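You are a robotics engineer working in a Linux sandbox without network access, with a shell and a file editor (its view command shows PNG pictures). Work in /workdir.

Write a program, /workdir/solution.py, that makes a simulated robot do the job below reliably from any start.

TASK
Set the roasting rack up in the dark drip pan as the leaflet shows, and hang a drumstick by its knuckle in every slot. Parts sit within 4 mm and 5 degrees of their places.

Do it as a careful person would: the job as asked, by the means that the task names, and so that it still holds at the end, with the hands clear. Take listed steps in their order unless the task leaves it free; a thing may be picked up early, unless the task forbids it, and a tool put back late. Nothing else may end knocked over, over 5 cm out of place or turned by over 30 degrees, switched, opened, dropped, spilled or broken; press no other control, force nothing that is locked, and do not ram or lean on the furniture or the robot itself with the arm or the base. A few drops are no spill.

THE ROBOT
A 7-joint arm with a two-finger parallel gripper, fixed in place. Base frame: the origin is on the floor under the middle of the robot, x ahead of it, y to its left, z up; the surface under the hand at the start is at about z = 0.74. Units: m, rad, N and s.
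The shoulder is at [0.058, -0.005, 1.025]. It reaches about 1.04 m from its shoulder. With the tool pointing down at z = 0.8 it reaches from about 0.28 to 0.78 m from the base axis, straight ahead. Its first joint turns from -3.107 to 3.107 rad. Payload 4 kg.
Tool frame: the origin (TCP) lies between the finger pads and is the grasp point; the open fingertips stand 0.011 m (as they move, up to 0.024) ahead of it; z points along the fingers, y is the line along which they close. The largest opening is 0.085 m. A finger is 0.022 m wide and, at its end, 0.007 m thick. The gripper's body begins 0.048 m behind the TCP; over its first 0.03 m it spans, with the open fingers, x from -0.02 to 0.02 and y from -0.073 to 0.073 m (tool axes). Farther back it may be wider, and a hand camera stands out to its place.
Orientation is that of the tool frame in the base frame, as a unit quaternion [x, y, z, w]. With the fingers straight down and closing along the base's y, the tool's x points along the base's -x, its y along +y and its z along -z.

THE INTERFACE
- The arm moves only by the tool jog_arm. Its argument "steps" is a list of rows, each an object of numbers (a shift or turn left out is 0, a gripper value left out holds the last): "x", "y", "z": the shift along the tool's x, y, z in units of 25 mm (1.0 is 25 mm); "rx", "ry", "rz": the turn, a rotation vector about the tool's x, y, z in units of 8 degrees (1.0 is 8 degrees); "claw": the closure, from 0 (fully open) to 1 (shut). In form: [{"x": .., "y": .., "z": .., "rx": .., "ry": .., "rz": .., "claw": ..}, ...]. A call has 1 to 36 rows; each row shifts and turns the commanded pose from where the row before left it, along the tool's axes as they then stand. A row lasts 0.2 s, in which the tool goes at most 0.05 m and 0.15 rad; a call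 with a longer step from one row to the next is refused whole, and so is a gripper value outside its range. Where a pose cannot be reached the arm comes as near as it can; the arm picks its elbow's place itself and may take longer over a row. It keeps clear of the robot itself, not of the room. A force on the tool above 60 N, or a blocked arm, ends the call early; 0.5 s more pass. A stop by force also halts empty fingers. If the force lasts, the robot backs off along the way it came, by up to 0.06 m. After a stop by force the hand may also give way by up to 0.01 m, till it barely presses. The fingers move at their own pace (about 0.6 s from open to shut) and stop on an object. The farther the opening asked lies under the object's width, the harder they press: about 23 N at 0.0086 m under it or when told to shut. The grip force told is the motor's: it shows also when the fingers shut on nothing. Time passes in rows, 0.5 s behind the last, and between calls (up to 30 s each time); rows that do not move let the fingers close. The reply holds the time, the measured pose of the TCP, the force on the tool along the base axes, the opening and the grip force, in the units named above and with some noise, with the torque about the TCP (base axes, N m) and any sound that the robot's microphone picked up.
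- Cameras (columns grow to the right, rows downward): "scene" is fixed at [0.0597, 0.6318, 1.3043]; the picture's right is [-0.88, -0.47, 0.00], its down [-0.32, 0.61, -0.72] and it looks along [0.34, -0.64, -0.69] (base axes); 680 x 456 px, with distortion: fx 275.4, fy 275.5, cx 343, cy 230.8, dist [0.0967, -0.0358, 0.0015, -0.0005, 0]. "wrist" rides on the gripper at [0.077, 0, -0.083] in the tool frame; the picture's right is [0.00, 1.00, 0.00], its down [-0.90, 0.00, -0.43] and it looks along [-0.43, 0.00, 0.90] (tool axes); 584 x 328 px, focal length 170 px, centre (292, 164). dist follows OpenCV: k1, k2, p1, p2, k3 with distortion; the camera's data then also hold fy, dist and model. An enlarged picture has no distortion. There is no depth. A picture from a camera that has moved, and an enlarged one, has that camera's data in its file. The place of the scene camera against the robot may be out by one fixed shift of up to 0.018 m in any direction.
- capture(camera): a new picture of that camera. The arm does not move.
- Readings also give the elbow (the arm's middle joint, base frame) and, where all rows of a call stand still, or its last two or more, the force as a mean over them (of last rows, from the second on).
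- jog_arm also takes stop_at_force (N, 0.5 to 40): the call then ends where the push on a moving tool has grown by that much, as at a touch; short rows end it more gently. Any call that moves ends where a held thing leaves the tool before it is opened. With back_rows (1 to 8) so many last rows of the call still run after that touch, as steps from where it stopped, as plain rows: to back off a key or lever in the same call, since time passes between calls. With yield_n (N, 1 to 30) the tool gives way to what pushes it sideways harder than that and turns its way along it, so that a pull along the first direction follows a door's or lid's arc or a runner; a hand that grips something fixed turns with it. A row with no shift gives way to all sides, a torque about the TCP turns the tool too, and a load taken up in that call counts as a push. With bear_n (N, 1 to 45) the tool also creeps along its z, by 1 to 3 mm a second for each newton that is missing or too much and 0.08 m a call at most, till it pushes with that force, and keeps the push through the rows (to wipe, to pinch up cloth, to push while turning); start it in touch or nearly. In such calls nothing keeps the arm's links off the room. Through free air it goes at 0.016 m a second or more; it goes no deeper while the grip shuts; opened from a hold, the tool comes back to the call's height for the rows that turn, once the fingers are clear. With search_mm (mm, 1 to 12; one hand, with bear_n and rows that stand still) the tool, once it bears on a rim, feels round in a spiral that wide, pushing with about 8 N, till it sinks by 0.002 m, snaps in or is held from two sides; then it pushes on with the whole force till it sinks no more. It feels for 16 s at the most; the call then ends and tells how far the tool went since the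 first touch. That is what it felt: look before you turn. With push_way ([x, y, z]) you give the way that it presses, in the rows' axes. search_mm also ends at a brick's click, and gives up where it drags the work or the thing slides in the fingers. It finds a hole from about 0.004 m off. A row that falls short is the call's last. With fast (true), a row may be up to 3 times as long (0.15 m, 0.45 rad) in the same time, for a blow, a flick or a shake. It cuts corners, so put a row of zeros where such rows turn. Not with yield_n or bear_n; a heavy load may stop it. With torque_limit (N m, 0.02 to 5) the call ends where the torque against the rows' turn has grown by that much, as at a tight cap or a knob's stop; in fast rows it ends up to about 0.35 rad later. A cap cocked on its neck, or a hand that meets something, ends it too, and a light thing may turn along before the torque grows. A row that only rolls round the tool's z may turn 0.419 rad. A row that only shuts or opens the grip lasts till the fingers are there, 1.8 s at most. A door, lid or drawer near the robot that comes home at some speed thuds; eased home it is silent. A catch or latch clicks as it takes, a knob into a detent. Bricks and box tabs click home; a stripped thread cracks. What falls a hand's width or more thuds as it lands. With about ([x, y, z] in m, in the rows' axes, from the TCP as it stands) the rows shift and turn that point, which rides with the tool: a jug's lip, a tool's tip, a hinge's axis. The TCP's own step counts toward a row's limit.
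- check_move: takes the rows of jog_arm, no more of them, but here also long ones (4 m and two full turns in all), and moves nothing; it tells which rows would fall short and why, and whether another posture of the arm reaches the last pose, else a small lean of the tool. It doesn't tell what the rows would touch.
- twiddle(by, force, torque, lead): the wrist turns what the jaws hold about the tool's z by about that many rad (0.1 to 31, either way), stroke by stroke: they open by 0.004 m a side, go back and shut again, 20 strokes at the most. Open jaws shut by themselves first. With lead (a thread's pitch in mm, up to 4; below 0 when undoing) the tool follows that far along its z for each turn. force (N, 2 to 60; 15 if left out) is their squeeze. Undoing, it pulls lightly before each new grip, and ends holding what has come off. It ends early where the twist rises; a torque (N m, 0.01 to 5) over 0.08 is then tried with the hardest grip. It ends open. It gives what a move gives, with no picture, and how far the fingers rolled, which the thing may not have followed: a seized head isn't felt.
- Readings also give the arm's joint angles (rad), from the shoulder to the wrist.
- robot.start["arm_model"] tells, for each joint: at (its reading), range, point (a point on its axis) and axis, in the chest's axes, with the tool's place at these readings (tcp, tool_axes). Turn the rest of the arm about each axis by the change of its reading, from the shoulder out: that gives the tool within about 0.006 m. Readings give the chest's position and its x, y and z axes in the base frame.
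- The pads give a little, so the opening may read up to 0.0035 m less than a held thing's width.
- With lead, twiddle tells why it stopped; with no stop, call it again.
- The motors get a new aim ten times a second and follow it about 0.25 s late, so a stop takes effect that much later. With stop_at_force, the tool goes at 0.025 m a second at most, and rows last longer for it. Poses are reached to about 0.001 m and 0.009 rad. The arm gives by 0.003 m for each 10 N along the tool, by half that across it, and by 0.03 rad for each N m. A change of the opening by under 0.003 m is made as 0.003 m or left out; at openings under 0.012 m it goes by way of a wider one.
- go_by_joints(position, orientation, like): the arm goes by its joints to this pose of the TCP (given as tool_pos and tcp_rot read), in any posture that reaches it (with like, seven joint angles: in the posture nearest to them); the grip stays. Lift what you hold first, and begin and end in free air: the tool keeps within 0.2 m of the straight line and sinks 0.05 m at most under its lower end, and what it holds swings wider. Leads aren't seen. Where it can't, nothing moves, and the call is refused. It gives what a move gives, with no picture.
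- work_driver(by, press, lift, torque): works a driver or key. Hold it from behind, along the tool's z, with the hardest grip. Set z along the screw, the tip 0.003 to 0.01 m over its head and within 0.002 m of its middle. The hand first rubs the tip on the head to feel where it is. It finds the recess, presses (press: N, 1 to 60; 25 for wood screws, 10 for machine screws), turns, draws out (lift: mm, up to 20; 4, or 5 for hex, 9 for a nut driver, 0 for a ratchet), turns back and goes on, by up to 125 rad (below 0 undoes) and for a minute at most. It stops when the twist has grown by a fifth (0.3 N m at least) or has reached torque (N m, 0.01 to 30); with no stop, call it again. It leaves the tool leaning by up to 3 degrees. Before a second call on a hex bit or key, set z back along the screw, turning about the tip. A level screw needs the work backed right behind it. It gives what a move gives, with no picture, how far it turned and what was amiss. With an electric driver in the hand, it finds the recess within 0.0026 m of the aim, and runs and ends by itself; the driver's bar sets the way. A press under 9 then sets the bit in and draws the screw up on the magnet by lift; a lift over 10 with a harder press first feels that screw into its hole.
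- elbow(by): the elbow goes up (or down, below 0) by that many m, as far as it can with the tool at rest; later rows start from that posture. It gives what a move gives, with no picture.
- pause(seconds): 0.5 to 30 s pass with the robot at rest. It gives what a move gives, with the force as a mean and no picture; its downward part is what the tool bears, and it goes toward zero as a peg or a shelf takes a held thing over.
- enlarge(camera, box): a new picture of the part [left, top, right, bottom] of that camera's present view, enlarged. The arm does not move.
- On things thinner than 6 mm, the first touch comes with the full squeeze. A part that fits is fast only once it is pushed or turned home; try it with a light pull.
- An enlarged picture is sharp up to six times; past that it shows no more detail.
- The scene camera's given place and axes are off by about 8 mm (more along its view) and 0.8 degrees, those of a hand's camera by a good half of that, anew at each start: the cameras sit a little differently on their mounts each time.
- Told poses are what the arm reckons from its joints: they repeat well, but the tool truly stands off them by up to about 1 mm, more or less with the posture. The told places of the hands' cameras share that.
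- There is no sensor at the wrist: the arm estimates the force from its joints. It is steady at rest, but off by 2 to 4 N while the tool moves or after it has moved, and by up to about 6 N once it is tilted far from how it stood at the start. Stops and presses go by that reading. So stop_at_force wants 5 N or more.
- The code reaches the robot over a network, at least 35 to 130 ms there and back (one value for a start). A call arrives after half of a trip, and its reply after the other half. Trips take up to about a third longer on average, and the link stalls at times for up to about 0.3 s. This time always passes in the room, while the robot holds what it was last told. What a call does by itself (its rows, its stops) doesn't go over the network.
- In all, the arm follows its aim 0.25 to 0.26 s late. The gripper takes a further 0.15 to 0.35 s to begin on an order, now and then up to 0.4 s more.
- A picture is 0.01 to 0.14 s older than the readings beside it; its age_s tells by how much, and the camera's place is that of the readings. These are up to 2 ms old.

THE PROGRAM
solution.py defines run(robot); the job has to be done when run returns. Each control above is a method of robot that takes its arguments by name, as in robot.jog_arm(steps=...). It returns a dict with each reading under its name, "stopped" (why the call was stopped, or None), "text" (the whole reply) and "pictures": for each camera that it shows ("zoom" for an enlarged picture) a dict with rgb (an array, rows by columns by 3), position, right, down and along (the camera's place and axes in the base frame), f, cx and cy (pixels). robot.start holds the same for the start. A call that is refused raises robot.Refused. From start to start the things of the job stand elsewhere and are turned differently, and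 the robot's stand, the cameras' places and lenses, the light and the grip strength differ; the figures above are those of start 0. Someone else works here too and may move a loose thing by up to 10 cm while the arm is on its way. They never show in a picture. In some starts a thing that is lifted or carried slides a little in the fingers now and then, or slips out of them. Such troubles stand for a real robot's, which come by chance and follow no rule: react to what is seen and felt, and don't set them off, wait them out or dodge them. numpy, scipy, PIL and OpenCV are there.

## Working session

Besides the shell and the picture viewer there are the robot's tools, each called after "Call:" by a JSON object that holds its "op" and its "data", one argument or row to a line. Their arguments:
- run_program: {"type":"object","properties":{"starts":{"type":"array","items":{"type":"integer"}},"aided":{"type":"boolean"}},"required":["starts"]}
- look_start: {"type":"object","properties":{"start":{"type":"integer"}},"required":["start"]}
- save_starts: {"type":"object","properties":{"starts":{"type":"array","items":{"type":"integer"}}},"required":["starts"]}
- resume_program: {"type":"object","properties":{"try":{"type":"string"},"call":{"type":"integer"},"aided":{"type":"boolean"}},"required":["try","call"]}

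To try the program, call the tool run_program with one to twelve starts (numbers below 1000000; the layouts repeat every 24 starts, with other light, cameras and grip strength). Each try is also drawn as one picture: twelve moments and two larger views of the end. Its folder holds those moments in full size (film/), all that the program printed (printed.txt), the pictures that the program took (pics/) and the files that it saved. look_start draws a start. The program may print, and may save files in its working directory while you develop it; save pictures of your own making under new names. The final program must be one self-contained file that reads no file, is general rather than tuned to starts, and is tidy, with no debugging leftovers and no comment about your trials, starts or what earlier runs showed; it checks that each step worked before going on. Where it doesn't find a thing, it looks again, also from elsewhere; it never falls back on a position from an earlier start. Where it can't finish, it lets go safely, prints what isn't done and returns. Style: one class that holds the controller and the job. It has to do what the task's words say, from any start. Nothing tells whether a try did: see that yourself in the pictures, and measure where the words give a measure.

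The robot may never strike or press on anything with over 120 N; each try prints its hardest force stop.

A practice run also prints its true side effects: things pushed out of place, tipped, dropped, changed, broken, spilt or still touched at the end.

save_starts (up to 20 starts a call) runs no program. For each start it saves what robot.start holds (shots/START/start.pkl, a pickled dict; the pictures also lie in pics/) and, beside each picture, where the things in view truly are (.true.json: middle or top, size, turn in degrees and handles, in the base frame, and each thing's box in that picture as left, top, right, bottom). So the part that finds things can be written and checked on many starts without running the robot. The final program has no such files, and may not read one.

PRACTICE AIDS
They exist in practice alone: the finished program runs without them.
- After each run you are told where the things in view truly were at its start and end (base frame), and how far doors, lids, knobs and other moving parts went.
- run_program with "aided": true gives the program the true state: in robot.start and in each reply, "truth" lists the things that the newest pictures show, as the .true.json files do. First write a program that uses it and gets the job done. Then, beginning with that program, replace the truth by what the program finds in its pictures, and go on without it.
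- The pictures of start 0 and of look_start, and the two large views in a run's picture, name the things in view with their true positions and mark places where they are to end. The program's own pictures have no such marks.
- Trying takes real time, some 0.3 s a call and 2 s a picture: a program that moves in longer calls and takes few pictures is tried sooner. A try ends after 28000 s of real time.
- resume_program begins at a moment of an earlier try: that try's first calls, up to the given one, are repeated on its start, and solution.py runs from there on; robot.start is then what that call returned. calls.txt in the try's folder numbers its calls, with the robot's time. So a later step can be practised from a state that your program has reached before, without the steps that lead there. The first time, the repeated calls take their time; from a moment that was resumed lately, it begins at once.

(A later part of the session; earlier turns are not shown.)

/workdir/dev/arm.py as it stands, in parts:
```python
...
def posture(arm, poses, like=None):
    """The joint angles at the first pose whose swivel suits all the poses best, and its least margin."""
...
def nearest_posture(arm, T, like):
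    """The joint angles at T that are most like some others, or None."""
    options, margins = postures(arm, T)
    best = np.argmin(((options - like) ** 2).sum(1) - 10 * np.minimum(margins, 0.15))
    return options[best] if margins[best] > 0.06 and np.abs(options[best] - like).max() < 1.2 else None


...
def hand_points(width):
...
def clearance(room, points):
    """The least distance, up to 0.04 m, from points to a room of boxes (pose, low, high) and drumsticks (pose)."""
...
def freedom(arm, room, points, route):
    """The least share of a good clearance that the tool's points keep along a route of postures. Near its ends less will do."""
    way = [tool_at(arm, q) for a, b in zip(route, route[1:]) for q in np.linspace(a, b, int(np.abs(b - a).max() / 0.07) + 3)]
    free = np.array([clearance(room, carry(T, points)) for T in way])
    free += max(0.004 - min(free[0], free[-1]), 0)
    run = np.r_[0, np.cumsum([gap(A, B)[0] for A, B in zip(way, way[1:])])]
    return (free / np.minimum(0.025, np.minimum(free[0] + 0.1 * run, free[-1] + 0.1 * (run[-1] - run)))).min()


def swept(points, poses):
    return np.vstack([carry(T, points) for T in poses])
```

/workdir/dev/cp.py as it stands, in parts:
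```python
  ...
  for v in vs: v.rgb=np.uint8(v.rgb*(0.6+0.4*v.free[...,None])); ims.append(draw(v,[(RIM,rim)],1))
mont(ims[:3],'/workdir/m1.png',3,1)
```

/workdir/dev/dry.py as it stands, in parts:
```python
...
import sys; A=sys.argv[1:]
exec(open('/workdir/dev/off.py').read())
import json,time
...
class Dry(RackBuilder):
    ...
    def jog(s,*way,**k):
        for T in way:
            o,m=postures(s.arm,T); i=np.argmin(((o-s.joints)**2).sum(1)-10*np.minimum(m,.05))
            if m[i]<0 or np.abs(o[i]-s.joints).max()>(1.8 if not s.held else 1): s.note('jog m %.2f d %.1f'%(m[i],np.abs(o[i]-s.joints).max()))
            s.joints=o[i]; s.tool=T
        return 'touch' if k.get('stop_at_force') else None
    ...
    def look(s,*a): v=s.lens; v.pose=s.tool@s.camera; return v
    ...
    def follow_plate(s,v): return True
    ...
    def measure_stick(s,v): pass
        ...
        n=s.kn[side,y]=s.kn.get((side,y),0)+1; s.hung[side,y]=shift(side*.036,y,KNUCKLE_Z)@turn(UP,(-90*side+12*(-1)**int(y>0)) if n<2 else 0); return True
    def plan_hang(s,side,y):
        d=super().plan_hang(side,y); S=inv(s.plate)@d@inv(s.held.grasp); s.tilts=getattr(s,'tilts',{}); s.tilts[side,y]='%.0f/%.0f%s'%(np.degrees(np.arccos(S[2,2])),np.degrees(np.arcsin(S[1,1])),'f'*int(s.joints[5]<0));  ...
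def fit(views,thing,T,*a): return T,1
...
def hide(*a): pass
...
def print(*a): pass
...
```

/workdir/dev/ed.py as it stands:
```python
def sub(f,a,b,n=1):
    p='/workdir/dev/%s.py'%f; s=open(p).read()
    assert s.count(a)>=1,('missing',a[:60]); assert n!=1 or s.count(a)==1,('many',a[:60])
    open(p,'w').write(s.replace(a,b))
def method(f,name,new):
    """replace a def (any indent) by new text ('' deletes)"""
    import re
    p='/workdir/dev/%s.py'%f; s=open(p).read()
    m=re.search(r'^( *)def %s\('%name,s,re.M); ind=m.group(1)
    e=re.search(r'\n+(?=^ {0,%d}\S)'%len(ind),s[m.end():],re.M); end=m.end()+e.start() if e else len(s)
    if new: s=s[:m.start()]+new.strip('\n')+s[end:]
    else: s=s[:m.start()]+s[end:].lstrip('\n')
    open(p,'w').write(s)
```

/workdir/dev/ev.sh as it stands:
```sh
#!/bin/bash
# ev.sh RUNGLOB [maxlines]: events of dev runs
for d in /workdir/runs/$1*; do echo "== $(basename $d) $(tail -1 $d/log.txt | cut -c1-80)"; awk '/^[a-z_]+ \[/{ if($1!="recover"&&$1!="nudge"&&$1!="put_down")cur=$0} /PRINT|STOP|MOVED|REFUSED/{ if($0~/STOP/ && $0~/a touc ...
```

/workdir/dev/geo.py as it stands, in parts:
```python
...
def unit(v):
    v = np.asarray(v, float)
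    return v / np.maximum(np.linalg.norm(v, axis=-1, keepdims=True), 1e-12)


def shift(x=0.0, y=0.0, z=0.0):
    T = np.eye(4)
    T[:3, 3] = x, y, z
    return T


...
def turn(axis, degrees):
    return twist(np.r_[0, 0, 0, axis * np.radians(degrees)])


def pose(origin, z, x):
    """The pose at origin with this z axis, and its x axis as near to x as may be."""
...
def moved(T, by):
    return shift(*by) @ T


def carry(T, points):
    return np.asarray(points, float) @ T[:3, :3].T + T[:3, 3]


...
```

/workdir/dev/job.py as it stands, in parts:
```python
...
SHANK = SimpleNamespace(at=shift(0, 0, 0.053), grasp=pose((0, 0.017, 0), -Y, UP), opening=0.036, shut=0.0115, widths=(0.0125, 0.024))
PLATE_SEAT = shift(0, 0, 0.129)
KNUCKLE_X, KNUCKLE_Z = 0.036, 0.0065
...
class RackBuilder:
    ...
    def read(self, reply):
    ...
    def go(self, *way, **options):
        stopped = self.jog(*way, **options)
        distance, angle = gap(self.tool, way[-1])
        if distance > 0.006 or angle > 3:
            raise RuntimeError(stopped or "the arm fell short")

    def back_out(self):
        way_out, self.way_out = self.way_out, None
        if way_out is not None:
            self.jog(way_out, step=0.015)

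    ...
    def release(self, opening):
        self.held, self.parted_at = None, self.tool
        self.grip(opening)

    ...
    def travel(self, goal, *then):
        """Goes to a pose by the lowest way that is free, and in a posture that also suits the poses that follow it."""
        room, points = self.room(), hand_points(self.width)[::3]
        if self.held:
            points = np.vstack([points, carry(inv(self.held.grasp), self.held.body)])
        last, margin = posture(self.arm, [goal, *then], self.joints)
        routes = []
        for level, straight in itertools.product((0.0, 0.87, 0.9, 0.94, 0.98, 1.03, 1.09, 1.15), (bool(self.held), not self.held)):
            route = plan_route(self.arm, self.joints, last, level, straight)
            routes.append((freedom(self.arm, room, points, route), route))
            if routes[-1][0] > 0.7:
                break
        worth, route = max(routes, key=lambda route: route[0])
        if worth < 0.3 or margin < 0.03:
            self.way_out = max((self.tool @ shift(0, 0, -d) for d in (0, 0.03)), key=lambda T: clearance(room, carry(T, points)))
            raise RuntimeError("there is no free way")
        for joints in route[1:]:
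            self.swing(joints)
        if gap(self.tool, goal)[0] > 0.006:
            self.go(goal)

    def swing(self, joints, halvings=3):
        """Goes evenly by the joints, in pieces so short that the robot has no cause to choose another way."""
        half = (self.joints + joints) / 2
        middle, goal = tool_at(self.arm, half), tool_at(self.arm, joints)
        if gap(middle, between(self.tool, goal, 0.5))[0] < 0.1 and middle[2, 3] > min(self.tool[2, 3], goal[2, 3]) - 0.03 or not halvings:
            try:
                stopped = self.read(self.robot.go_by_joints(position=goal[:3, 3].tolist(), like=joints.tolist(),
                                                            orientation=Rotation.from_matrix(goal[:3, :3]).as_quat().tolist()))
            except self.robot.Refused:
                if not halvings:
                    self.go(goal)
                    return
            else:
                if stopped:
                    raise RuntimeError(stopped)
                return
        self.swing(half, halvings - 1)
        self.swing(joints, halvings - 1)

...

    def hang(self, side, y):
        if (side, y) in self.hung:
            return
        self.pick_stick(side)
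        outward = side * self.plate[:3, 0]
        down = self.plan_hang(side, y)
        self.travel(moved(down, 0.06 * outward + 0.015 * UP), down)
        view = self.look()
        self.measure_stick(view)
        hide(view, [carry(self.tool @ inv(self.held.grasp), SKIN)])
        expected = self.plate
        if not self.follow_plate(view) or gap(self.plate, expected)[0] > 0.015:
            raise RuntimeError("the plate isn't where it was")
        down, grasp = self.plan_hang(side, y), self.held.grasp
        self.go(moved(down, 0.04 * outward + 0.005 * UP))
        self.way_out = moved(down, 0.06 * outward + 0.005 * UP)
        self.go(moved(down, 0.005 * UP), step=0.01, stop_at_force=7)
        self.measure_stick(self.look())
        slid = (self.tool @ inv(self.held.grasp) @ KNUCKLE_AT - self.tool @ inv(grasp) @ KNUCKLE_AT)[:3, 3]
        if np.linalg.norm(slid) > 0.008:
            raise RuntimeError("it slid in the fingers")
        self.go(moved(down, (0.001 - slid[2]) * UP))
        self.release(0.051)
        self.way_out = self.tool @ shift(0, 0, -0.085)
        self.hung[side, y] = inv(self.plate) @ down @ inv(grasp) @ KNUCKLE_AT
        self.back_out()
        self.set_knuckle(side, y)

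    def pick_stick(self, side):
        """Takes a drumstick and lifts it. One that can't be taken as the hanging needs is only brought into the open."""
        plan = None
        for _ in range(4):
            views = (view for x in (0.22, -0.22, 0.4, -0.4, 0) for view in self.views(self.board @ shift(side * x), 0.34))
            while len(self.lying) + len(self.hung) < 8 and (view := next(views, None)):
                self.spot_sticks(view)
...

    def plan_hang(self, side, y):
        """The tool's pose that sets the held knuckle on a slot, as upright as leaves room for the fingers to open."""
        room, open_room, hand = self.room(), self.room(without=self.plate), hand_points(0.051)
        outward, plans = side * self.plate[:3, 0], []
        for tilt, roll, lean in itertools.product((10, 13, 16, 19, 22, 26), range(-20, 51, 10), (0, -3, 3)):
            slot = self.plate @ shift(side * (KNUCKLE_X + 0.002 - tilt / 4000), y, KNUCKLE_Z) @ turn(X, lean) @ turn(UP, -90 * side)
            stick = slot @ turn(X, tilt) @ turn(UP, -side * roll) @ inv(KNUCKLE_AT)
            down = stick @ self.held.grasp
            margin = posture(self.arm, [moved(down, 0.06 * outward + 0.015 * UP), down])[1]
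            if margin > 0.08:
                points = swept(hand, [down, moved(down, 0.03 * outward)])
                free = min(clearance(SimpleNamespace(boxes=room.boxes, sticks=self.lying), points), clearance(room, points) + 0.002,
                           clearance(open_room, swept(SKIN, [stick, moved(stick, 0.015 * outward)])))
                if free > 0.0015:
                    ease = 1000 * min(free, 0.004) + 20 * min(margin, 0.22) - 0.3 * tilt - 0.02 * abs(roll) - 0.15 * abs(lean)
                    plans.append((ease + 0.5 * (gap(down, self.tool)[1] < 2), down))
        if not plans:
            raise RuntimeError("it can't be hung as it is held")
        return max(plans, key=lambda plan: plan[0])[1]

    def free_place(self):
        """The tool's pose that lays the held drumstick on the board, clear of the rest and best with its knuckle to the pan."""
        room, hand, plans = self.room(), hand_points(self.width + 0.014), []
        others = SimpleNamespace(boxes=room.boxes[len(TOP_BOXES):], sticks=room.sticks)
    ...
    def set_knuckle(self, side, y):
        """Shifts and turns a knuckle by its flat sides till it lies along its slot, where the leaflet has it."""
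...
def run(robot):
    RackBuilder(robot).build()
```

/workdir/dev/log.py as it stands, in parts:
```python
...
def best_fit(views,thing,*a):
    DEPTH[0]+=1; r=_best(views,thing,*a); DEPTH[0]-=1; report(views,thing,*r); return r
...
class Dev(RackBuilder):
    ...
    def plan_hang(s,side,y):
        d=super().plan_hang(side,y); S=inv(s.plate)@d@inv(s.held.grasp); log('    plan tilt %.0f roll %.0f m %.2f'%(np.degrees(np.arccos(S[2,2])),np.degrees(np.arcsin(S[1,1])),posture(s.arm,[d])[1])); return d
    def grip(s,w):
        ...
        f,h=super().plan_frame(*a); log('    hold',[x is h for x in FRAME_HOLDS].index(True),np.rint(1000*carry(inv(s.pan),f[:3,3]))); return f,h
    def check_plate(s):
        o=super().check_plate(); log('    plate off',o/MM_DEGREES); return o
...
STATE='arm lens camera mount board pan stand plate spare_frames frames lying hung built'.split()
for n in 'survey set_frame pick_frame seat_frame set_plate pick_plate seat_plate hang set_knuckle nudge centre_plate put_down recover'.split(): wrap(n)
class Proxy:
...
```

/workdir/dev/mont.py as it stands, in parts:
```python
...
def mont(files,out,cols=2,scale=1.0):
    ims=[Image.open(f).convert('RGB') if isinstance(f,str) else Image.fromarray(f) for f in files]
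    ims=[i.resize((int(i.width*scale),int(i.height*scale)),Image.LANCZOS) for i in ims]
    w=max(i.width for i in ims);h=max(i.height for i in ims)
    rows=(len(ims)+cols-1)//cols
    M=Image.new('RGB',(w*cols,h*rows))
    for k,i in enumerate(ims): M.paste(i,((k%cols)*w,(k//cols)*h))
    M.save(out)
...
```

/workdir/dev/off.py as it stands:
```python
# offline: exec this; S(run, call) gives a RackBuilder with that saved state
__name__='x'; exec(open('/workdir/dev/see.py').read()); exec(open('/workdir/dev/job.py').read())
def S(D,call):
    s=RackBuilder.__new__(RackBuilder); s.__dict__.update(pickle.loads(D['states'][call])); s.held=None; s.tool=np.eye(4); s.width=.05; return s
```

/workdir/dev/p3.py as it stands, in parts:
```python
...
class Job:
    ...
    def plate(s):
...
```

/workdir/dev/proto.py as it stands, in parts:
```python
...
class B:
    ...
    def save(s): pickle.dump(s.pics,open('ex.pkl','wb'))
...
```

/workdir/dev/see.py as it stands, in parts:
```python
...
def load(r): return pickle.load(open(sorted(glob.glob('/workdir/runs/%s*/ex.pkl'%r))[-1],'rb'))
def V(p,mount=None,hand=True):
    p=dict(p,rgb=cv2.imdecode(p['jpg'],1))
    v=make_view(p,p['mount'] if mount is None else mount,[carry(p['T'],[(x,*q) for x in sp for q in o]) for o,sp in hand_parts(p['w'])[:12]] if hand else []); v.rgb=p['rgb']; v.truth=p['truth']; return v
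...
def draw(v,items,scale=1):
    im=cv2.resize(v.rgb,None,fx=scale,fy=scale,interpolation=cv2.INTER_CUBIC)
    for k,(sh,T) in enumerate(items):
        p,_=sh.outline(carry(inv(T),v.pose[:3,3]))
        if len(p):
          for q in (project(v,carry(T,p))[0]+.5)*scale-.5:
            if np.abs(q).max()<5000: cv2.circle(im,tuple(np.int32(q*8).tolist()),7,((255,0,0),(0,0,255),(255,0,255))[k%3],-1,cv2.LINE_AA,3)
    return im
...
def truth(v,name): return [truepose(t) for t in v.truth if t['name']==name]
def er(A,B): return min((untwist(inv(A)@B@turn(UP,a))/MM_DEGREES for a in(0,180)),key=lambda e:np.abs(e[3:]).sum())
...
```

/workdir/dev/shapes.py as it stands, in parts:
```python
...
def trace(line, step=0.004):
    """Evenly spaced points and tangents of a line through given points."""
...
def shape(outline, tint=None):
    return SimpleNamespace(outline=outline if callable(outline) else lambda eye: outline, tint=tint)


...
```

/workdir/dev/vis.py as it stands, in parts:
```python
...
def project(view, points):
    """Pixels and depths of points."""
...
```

```bash
cd /workdir; cat > /tmp/e.py <<'E'
import sys; sys.path.insert(0,'/workdir/dev')
from ed import *
sub('arm','free += max(0.004 - min(free[0], free[-1]), 0)','free += np.clip(0.004 - free[-1], 0, 0.003)')
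sub('arm','''    return (free / np.minimum(0.025, np.minimum(free[0] + 0.1 * run, free[-1] + 0.1 * (run[-1] - run)))).min()''','''    return (free / np.clip(np.minimum(free[0] + 0.1 * run, free[-1] + 0.1 * (run[-1] - run)), 0.001, 0.025)).min()''')
sub('job','''        last, margin = posture(self.arm, [goal, *then], self.joints)
''','''        self.get_clear(room, points)
        last, margin = posture(self.arm, [goal, *then], self.joints)
''')
sub('job','''            self.way_out = max((self.tool @ shift(0, 0, -d) for d in (0, 0.03)), key=lambda T: clearance(room, carry(T, points)))
''','''            self.get_clear(room, points, clearance(room, carry(self.tool, points)) + 0.005)
''')
sub('job','''    def swing(self''','''    def get_clear(self, room, points, enough=0.005):
        """Draws the hand back, by short straight steps, from what it is too close to for a swing of the arm."""
        def freeness(way):
            return sum(clearance(room, carry(self.tool @ shift(*part * way), points)) for part in (0.3, 0.6, 1)) - 0.1 * way[2]

        ways = [0.02 * unit(way) for way in itertools.product((0, 1, -1), (0, 1, -1), (0, -1)) if any(way)]
        for _ in range(8):
            if clearance(room, carry(self.tool, points)) >= min(enough, 0.03):
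                return
            best = max(range(len(ways)), key=lambda k: freeness(ways[k]))
            goal = self.tool @ shift(*ways[best])
            self.jog(goal, step=0.01, stop_at_force=8)
            if gap(self.tool, goal)[0] > 0.01:
                del ways[best]
        raise RuntimeError("the hand is hemmed in")

    def swing(self''')
method('job','hang','''
    def hang(self, side, y):
        if (side, y) in self.hung:
            return
        self.pick_stick(side)
        plan, grasp = self.aim_at_slot(side, y), self.held.grasp
        self.go(moved(plan.down, 0.04 * plan.outward + 0.005 * UP))
        self.way_out = moved(plan.down, 0.06 * plan.outward + 0.005 * UP)
        self.go(moved(plan.down, 0.005 * UP), step=0.01, stop_at_force=7)
        self.measure_stick(self.look())
        slid = (self.tool @ inv(self.held.grasp) @ KNUCKLE_AT - self.tool @ inv(grasp) @ KNUCKLE_AT)[:3, 3]
        if np.linalg.norm(slid) > 0.008:
            raise RuntimeError("it slid in the fingers")
        self.go(moved(plan.down, (0.001 - slid[2]) * UP))
        self.release(0.051)
        self.hung[side, y], self.way_out = inv(self.plate) @ plan.down @ inv(grasp) @ KNUCKLE_AT, self.tool @ HAND_BACK
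        self.back_out()
        self.set_knuckle(side, y)

    def aim_at_slot(self, side, y):
        """Brings the held drumstick before a slot, and plans the hanging by a look at both from there."""
        plan = self.plan_hang(side, y)
        for _ in range(3):
            self.travel(*plan.way)
            view, expected = self.look(), self.plate
            self.measure_stick(view)
            hide(view, [carry(self.tool @ inv(self.held.grasp), SKIN)])
            if not self.follow_plate(view) or gap(self.plate, expected)[0] > 0.015:
                raise RuntimeError("the plate isn't where it was")
            plan = self.plan_hang(side, y)
            if gap(plan.down, self.tool)[1] < 14 and all(nearest_posture(self.arm, T, self.joints) is not None for T in plan.way):
                return plan
        raise RuntimeError("it doesn't stay still in the fingers")
''')
method('job','plan_hang','''
    def plan_hang(self, side, y):
        """How to set the held knuckle on a slot, with the drumstick as upright as leaves room for the fingers to open."""
        room, open_room, hand = self.room(), self.room(without=self.plate), hand_points(0.051)
        outward, plans = side * self.plate[:3, 0], []
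        for tilt, roll, lean in itertools.product((10, 13, 16, 19, 22, 26), range(-20, 51, 10), (0, -3, 3)):
            slot = self.plate @ shift(side * (KNUCKLE_X + 0.002 - tilt / 4000), y, KNUCKLE_Z) @ turn(X, lean) @ turn(UP, -90 * side)
            stick = slot @ turn(X, tilt) @ turn(UP, -side * roll) @ inv(KNUCKLE_AT)
            down = stick @ self.held.grasp
            way = [moved(down, 0.06 * outward + 0.015 * UP), down, down @ HAND_BACK]
            margin = posture(self.arm, way)[1]
            if margin > 0.08:
                points = swept(hand, [down, moved(down, 0.03 * outward)])
                free = min(clearance(SimpleNamespace(boxes=room.boxes, sticks=self.lying), points), clearance(room, points) + 0.002,
                           clearance(open_room, swept(SKIN, [stick, moved(stick, 0.015 * outward)])))
                if free > 0.0015:
                    ease = 1000 * min(free, 0.004) + 20 * min(margin, 0.22) - 0.3 * tilt - 0.02 * abs(roll) - 0.15 * abs(lean)
                    ease -= 0.08 * min(gap(down, self.tool)[1], 30)
                    plans.append(SimpleNamespace(ease=ease, way=way, down=down, outward=outward))
        if not plans:
            raise RuntimeError("it can't be hung as it is held")
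        return max(plans, key=lambda plan: plan.ease)
''')
sub('job','PLATE_SEAT = shift(0, 0, 0.129)','PLATE_SEAT, HAND_BACK = shift(0, 0, 0.129), shift(0, 0, -0.075)')
sub('log','d=super().plan_hang(side,y); S=','p=super().plan_hang(side,y); d=p.down; S=')
sub('log','posture(s.arm,[d])[1])); return d','posture(s.arm,p.way)[1])); return p')
sub('log',"'survey set_frame","'survey get_clear set_frame".replace('get_clear ',''))
sub('log','''    def check_plate(s):''','''    def get_clear(s,room,points,*a):
        c=clearance(room,carry(s.tool,points))
        if c<.005 or a: log('    CLEAR %.1f'%(c*1000),a)
        super().get_clear(room,points,*a)
    def check_plate(s):''')
E
python /tmp/e.py; sed -i 's/PRINT|STOP|MOVED|REFUSED/PRINT|STOP|MOVED|CLEAR/; s/has grown|push on/has grown|push on/' dev/ev.sh; grep -n "plan_hang" dev/dry.py; cat > dev/ky.py <<'E'
exec(open('/workdir/dev/off.py').read())
rows=[]
for d in sorted(sum([glob.glob('/workdir/runs/%s*/ex.pkl'%r) for r in sys.argv[1:]],[])):
  D=pickle.load(open(d,'rb')); P=None
  for k,n,T,sc in D['fits']:
    if n=='PLATE' and sc>.6: P=T
    if n!='KNUCKLE' or sc<.55: continue
    p=D['pics'][k]; v=V(p); ts=[S_@KNUCKLE_AT for S_ in truth(v,'chicken drumstick')]; t=min(ts,key=lambda A:gap(A,T)[0]); q=carry(inv(P),T[:3,3])
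    rel=(np.degrees(np.arctan2(*(inv(P)@t)[1::-1,0]))+90)%180-90
    rows.append((gap(v.pose,T)[0]<.23,abs(rel)<15,sc,er(t,T)[5],er(t,T)[0],np.sign(q[0]),q[1]*1000,k,int(d.split('start')[1].split('/')[0]),int(d.split('runs/')[1][:3])))
R=np.array(rows); np.save('/tmp/R.npy',R)
for near in (1,0):
  for al in (1,0):
    r=R[(R[:,0]==near)&(R[:,1]==al)]
    if len(r): print('near',near,'aligned',al,len(r),'yaw err mean %.1f sd %.1f max %.1f'%(r[:,3].mean(),r[:,3].std(),abs(r[:,3]).max()))
r=R[(R[:,0]==1)&(R[:,1]==1)]
for s in np.unique(r[:,8]): print(int(s),'sd %.1f'%np.sqrt((r[r[:,8]==s,3]**2).mean()),'score %.2f'%r[r[:,8]==s,2].mean(),end=' | ')
print(); print([(int(x[9]),int(x[8]),int(x[7]),round(float(x[3]))) for x in r[np.argsort(-abs(r[:,3]))[:14]]])
E
python dev/ky.py 026 029
```

```text
59:    def plan_hang(s,side,y):
60:        d=super().plan_hang(side,y); S=inv(s.plate)@d@inv(s.held.grasp); s.tilts=getattr(s,'tilts',{}); s.tilts[side,y]='%.0f/%.0f%s'%(np.degrees(np.arccos(S[2,2])),np.degrees(np.arcsin(S[1,1])),'f'*int(s.joints[5]<0)); return d
near 1 aligned 1 350 yaw err mean 0.3 sd 2.6 max 12.6
near 1 aligned 0 107 yaw err mean -0.7 sd 3.8 max 38.4
near 0 aligned 1 135 yaw err mean 0.6 sd 1.7 max 7.4
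near 0 aligned 0 2 yaw err mean 1.3 sd 0.1 max 1.5
26 sd 4.5 score 0.77 | 27 sd 2.0 score 0.74 | 28 sd 2.0 score 0.77 | 29 sd 1.9 score 0.76 | 31 sd 2.5 score 0.73 | 32 sd 2.6 score 0.70 | 33 sd 2.7 score 0.74 | 35 sd 3.6 score 0.75 | 49 sd 2.7 score 0.74 | 50 sd 2.8 score 0.76 | 52 sd 2.2 score 0.80 | 53 sd 0.9 score 0.82 | 58 sd 1.4 score 0.82 | 
[(26, 26, 50, 13), (29, 50, 33, 12), (26, 26, 52, 11), (29, 35, 84, -11), (26, 26, 48, 8), (29, 49, 86, 8), (29, 33, 87, 8), (26, 31, 67, 7), (29, 49, 55, 7), (26, 31, 53, 7), (29, 52, 71, 7), (29, 35, 35, 6), (29, 35, 58, 6), (29, 35, 41, -6)]
```

```bash
cd /workdir; cat > /tmp/a.py <<'E'
exec(open('/workdir/dev/off.py').read())
R=np.load('/tmp/R.npy'); r=R[(R[:,0]==1)&(R[:,1]==1)]; ims=[]
o=np.argsort(-abs(r[:,3])); sel=list(o[:14])+list(o[-4:]); cache={}
for x in r[sel]:
    n='%03d_start%d'%(x[9],x[8]); k=int(x[7]); D=load(n); v=V(D['pics'][k]); T=[T for j,m,T,s in D['fits'] if j==k and m=='KNUCKLE'][0]
    c=project(v,T[:3,3])[0].astype(int); im=draw(v,[(KNUCKLE,T)],1); im=cv2.getRectSubPix(im,(140,120),tuple(map(float,c))); im=cv2.resize(im,None,fx=2,fy=2); cv2.putText(im,'%d %d e%.0f'%(x[8],k,x[3]),(4,16),0,.55,(0,0,255),2); ims.append(im)
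mont(ims,'/workdir/m1.png',6,1)
E
python /tmp/a.py
```

```text
(no output)
```

View /workdir/m1.png

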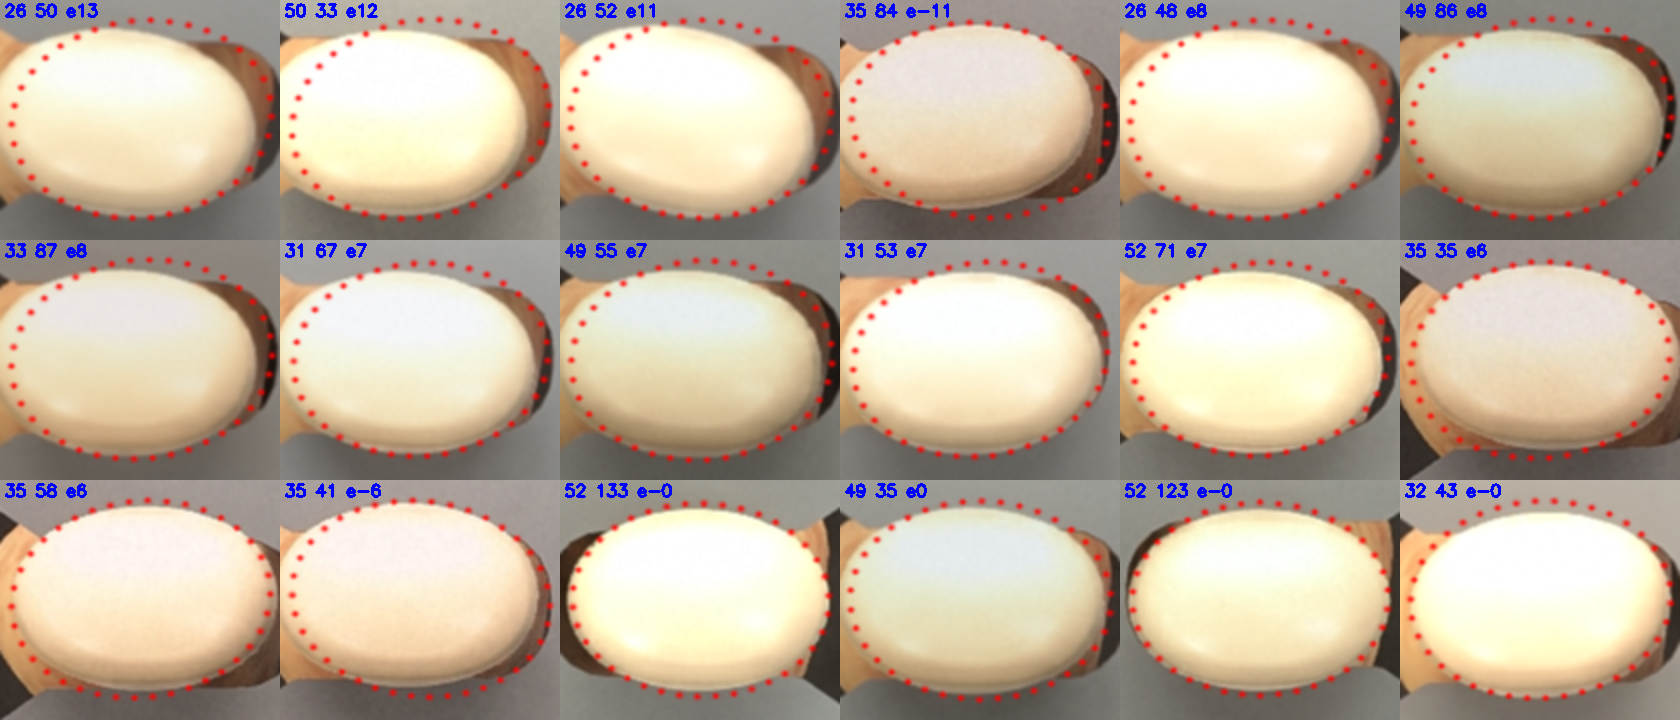

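```bash
cd /workdir; cat > dev/kv.py <<'E'
exec(open('/workdir/dev/off.py').read())
import os,time
def dataset():
  for d in sorted(sum([glob.glob('/workdir/runs/%s*/ex.pkl'%r) for r in sys.argv[1].split(',')],[])):
    D=pickle.load(open(d,'rb'))
    for k,n,T,sc in D['fits'][::1]:
      if n!='KNUCKLE' or sc<.55 or k%int(sys.argv[2])>1: continue
      v=V(D['pics'][k]); t=min([S_@KNUCKLE_AT for S_ in truth(v,'chicken drumstick')],key=lambda A:gap(A,T)[0])
      yield v,T,t,d.split('/')[-2],k
def K(radii,tint,step=0.002):
    radii=np.array(radii)/1000
    def o(eye):
        ring = carry(pose((0, 0, 0), eye / radii, X), np.c_[arc(1, 1, 0, 360, 37), np.zeros(37)])
        return trace(ring * radii, step)
    return shape(o,tint)
exec(open(sys.argv[3]).read()); R={}; ids=[]
for v,T,t,n,k in dataset():
    ids.append((n,k))
    for name,f in VAR.items():
        t0=time.time(); F,s=f(v,T); R.setdefault(name,[]).append((s,*er(t,F)[[0,1,5]],time.time()-t0))
for name,r in R.items():
    r=np.array(r); e=r[:,3]; w=np.argsort(-abs(e))[:4]
    print('%-14s n%d score %.2f/%.2f yaw %.1f sd %.2f p95 %.1f max %.1f  xy sd %.2f %.2f t %.2f'%(name,len(r),r[:,0].min(),np.median(r[:,0]),e.mean(),e.std(),np.percentile(abs(e),95),abs(e).max(),r[:,1].std(),r[:,2].std(),r[:,4].mean()),[ids[i][0][-2:]+':%d'%ids[i][1] for i in w])
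E
cat > /tmp/v.py <<'E'
def mk(radii,tint,reaches=(0.0012,0.0008,0.0005,0.0004)):
    k=K(radii,tint)
    return lambda v,T: best_fit([v],k,[T@shift(x,y)@turn(UP,a) for x in (0,-.0012,.0012) for y in (0,-.001,.001) for a in (-7,7)],(2,2,0,0,0,20),reaches)
VAR={'old':lambda v,T:(T,0),'none':mk((13.5,9.7,8.5),None),'bright':mk((13.5,9.7,8.5),(.58,.58,.58)),'green':mk((13.5,9.7,8.5),(.3,1,0)),'none13':mk((13.2,9.5,8.5),None),'none14':mk((13.8,10,8.5),None)}
E
python dev/kv.py 026,029 6 /tmp/v.py
```

```text
old            n194 score 0.00/0.00 yaw 0.1 sd 2.25 p95 4.6 max 11.2  xy sd 0.83 0.61 t 0.00 ['35:84', '26:48', '31:67', '28:144']
none           n194 score 0.54/0.69 yaw -0.3 sd 2.63 p95 4.8 max 14.0  xy sd 0.87 0.67 t 0.07 ['49:66', '33:144', '27:156', '52:145']
bright         n194 score 0.48/0.67 yaw 0.2 sd 2.19 p95 4.0 max 13.3  xy sd 0.86 0.69 t 0.07 ['27:150', '29:73', '27:156', '52:145']
green          n194 score 0.45/0.67 yaw -0.1 sd 2.39 p95 5.5 max 12.5  xy sd 0.84 0.69 t 0.07 ['33:144', '33:138', '27:150', '29:73']
none13         n194 score 0.54/0.63 yaw -0.1 sd 4.71 p95 8.7 max 15.5  xy sd 1.27 0.72 t 0.07 ['52:144', '50:84', '33:138', '29:127']
none14         n194 score 0.49/0.60 yaw 0.2 sd 3.26 p95 9.2 max 10.5  xy sd 0.80 0.64 t 0.07 ['27:150', '50:84', '26:138', '49:66']
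```

```bash
cd /workdir; wc -l dev/*.py; ls runs | tail -20
```

```text
   147 dev/arm.py
    42 dev/base.py
     8 dev/cal.py
   162 dev/core.py
    17 dev/cp.py
    68 dev/dry.py
    13 dev/ed.py
    15 dev/eg.py
    10 dev/end.py
    37 dev/ex1.py
    10 dev/exh.py
    28 dev/ff.py
    24 dev/ff2.py
    25 dev/fp.py
    75 dev/geo.py
    31 dev/inh.py
   822 dev/job.py
    34 dev/kin.py
    21 dev/kn.py
    23 dev/kv.py
    18 dev/ky.py
    33 dev/lab.py
   106 dev/log.py
    10 dev/mk.py
    12 dev/mont.py
    13 dev/multi.py
    14 dev/mv.py
     4 dev/off.py
   183 dev/p1.py
   217 dev/p2.py
   211 dev/p3.py
    32 dev/plan_test.py
    97 dev/proto.py
    32 dev/see.py
   169 dev/shapes.py
     6 dev/show.py
    16 dev/sl.py
     8 dev/so.py
    23 dev/sp.py
     9 dev/sp2.py
    13 dev/sp3.py
     8 dev/sp4.py
    13 dev/st.py
    20 dev/t_drop.py
    15 dev/tp.py
   214 dev/vis.py
  3108 total
025_start31
025_start34
026_start26
026_start27
026_start28
026_start29
026_start30
026_start31
027_start30
028_start30
029_start32
029_start33
029_start35
029_start48
029_start49
029_start50
029_start52
029_start53
029_start58
030_start48
```

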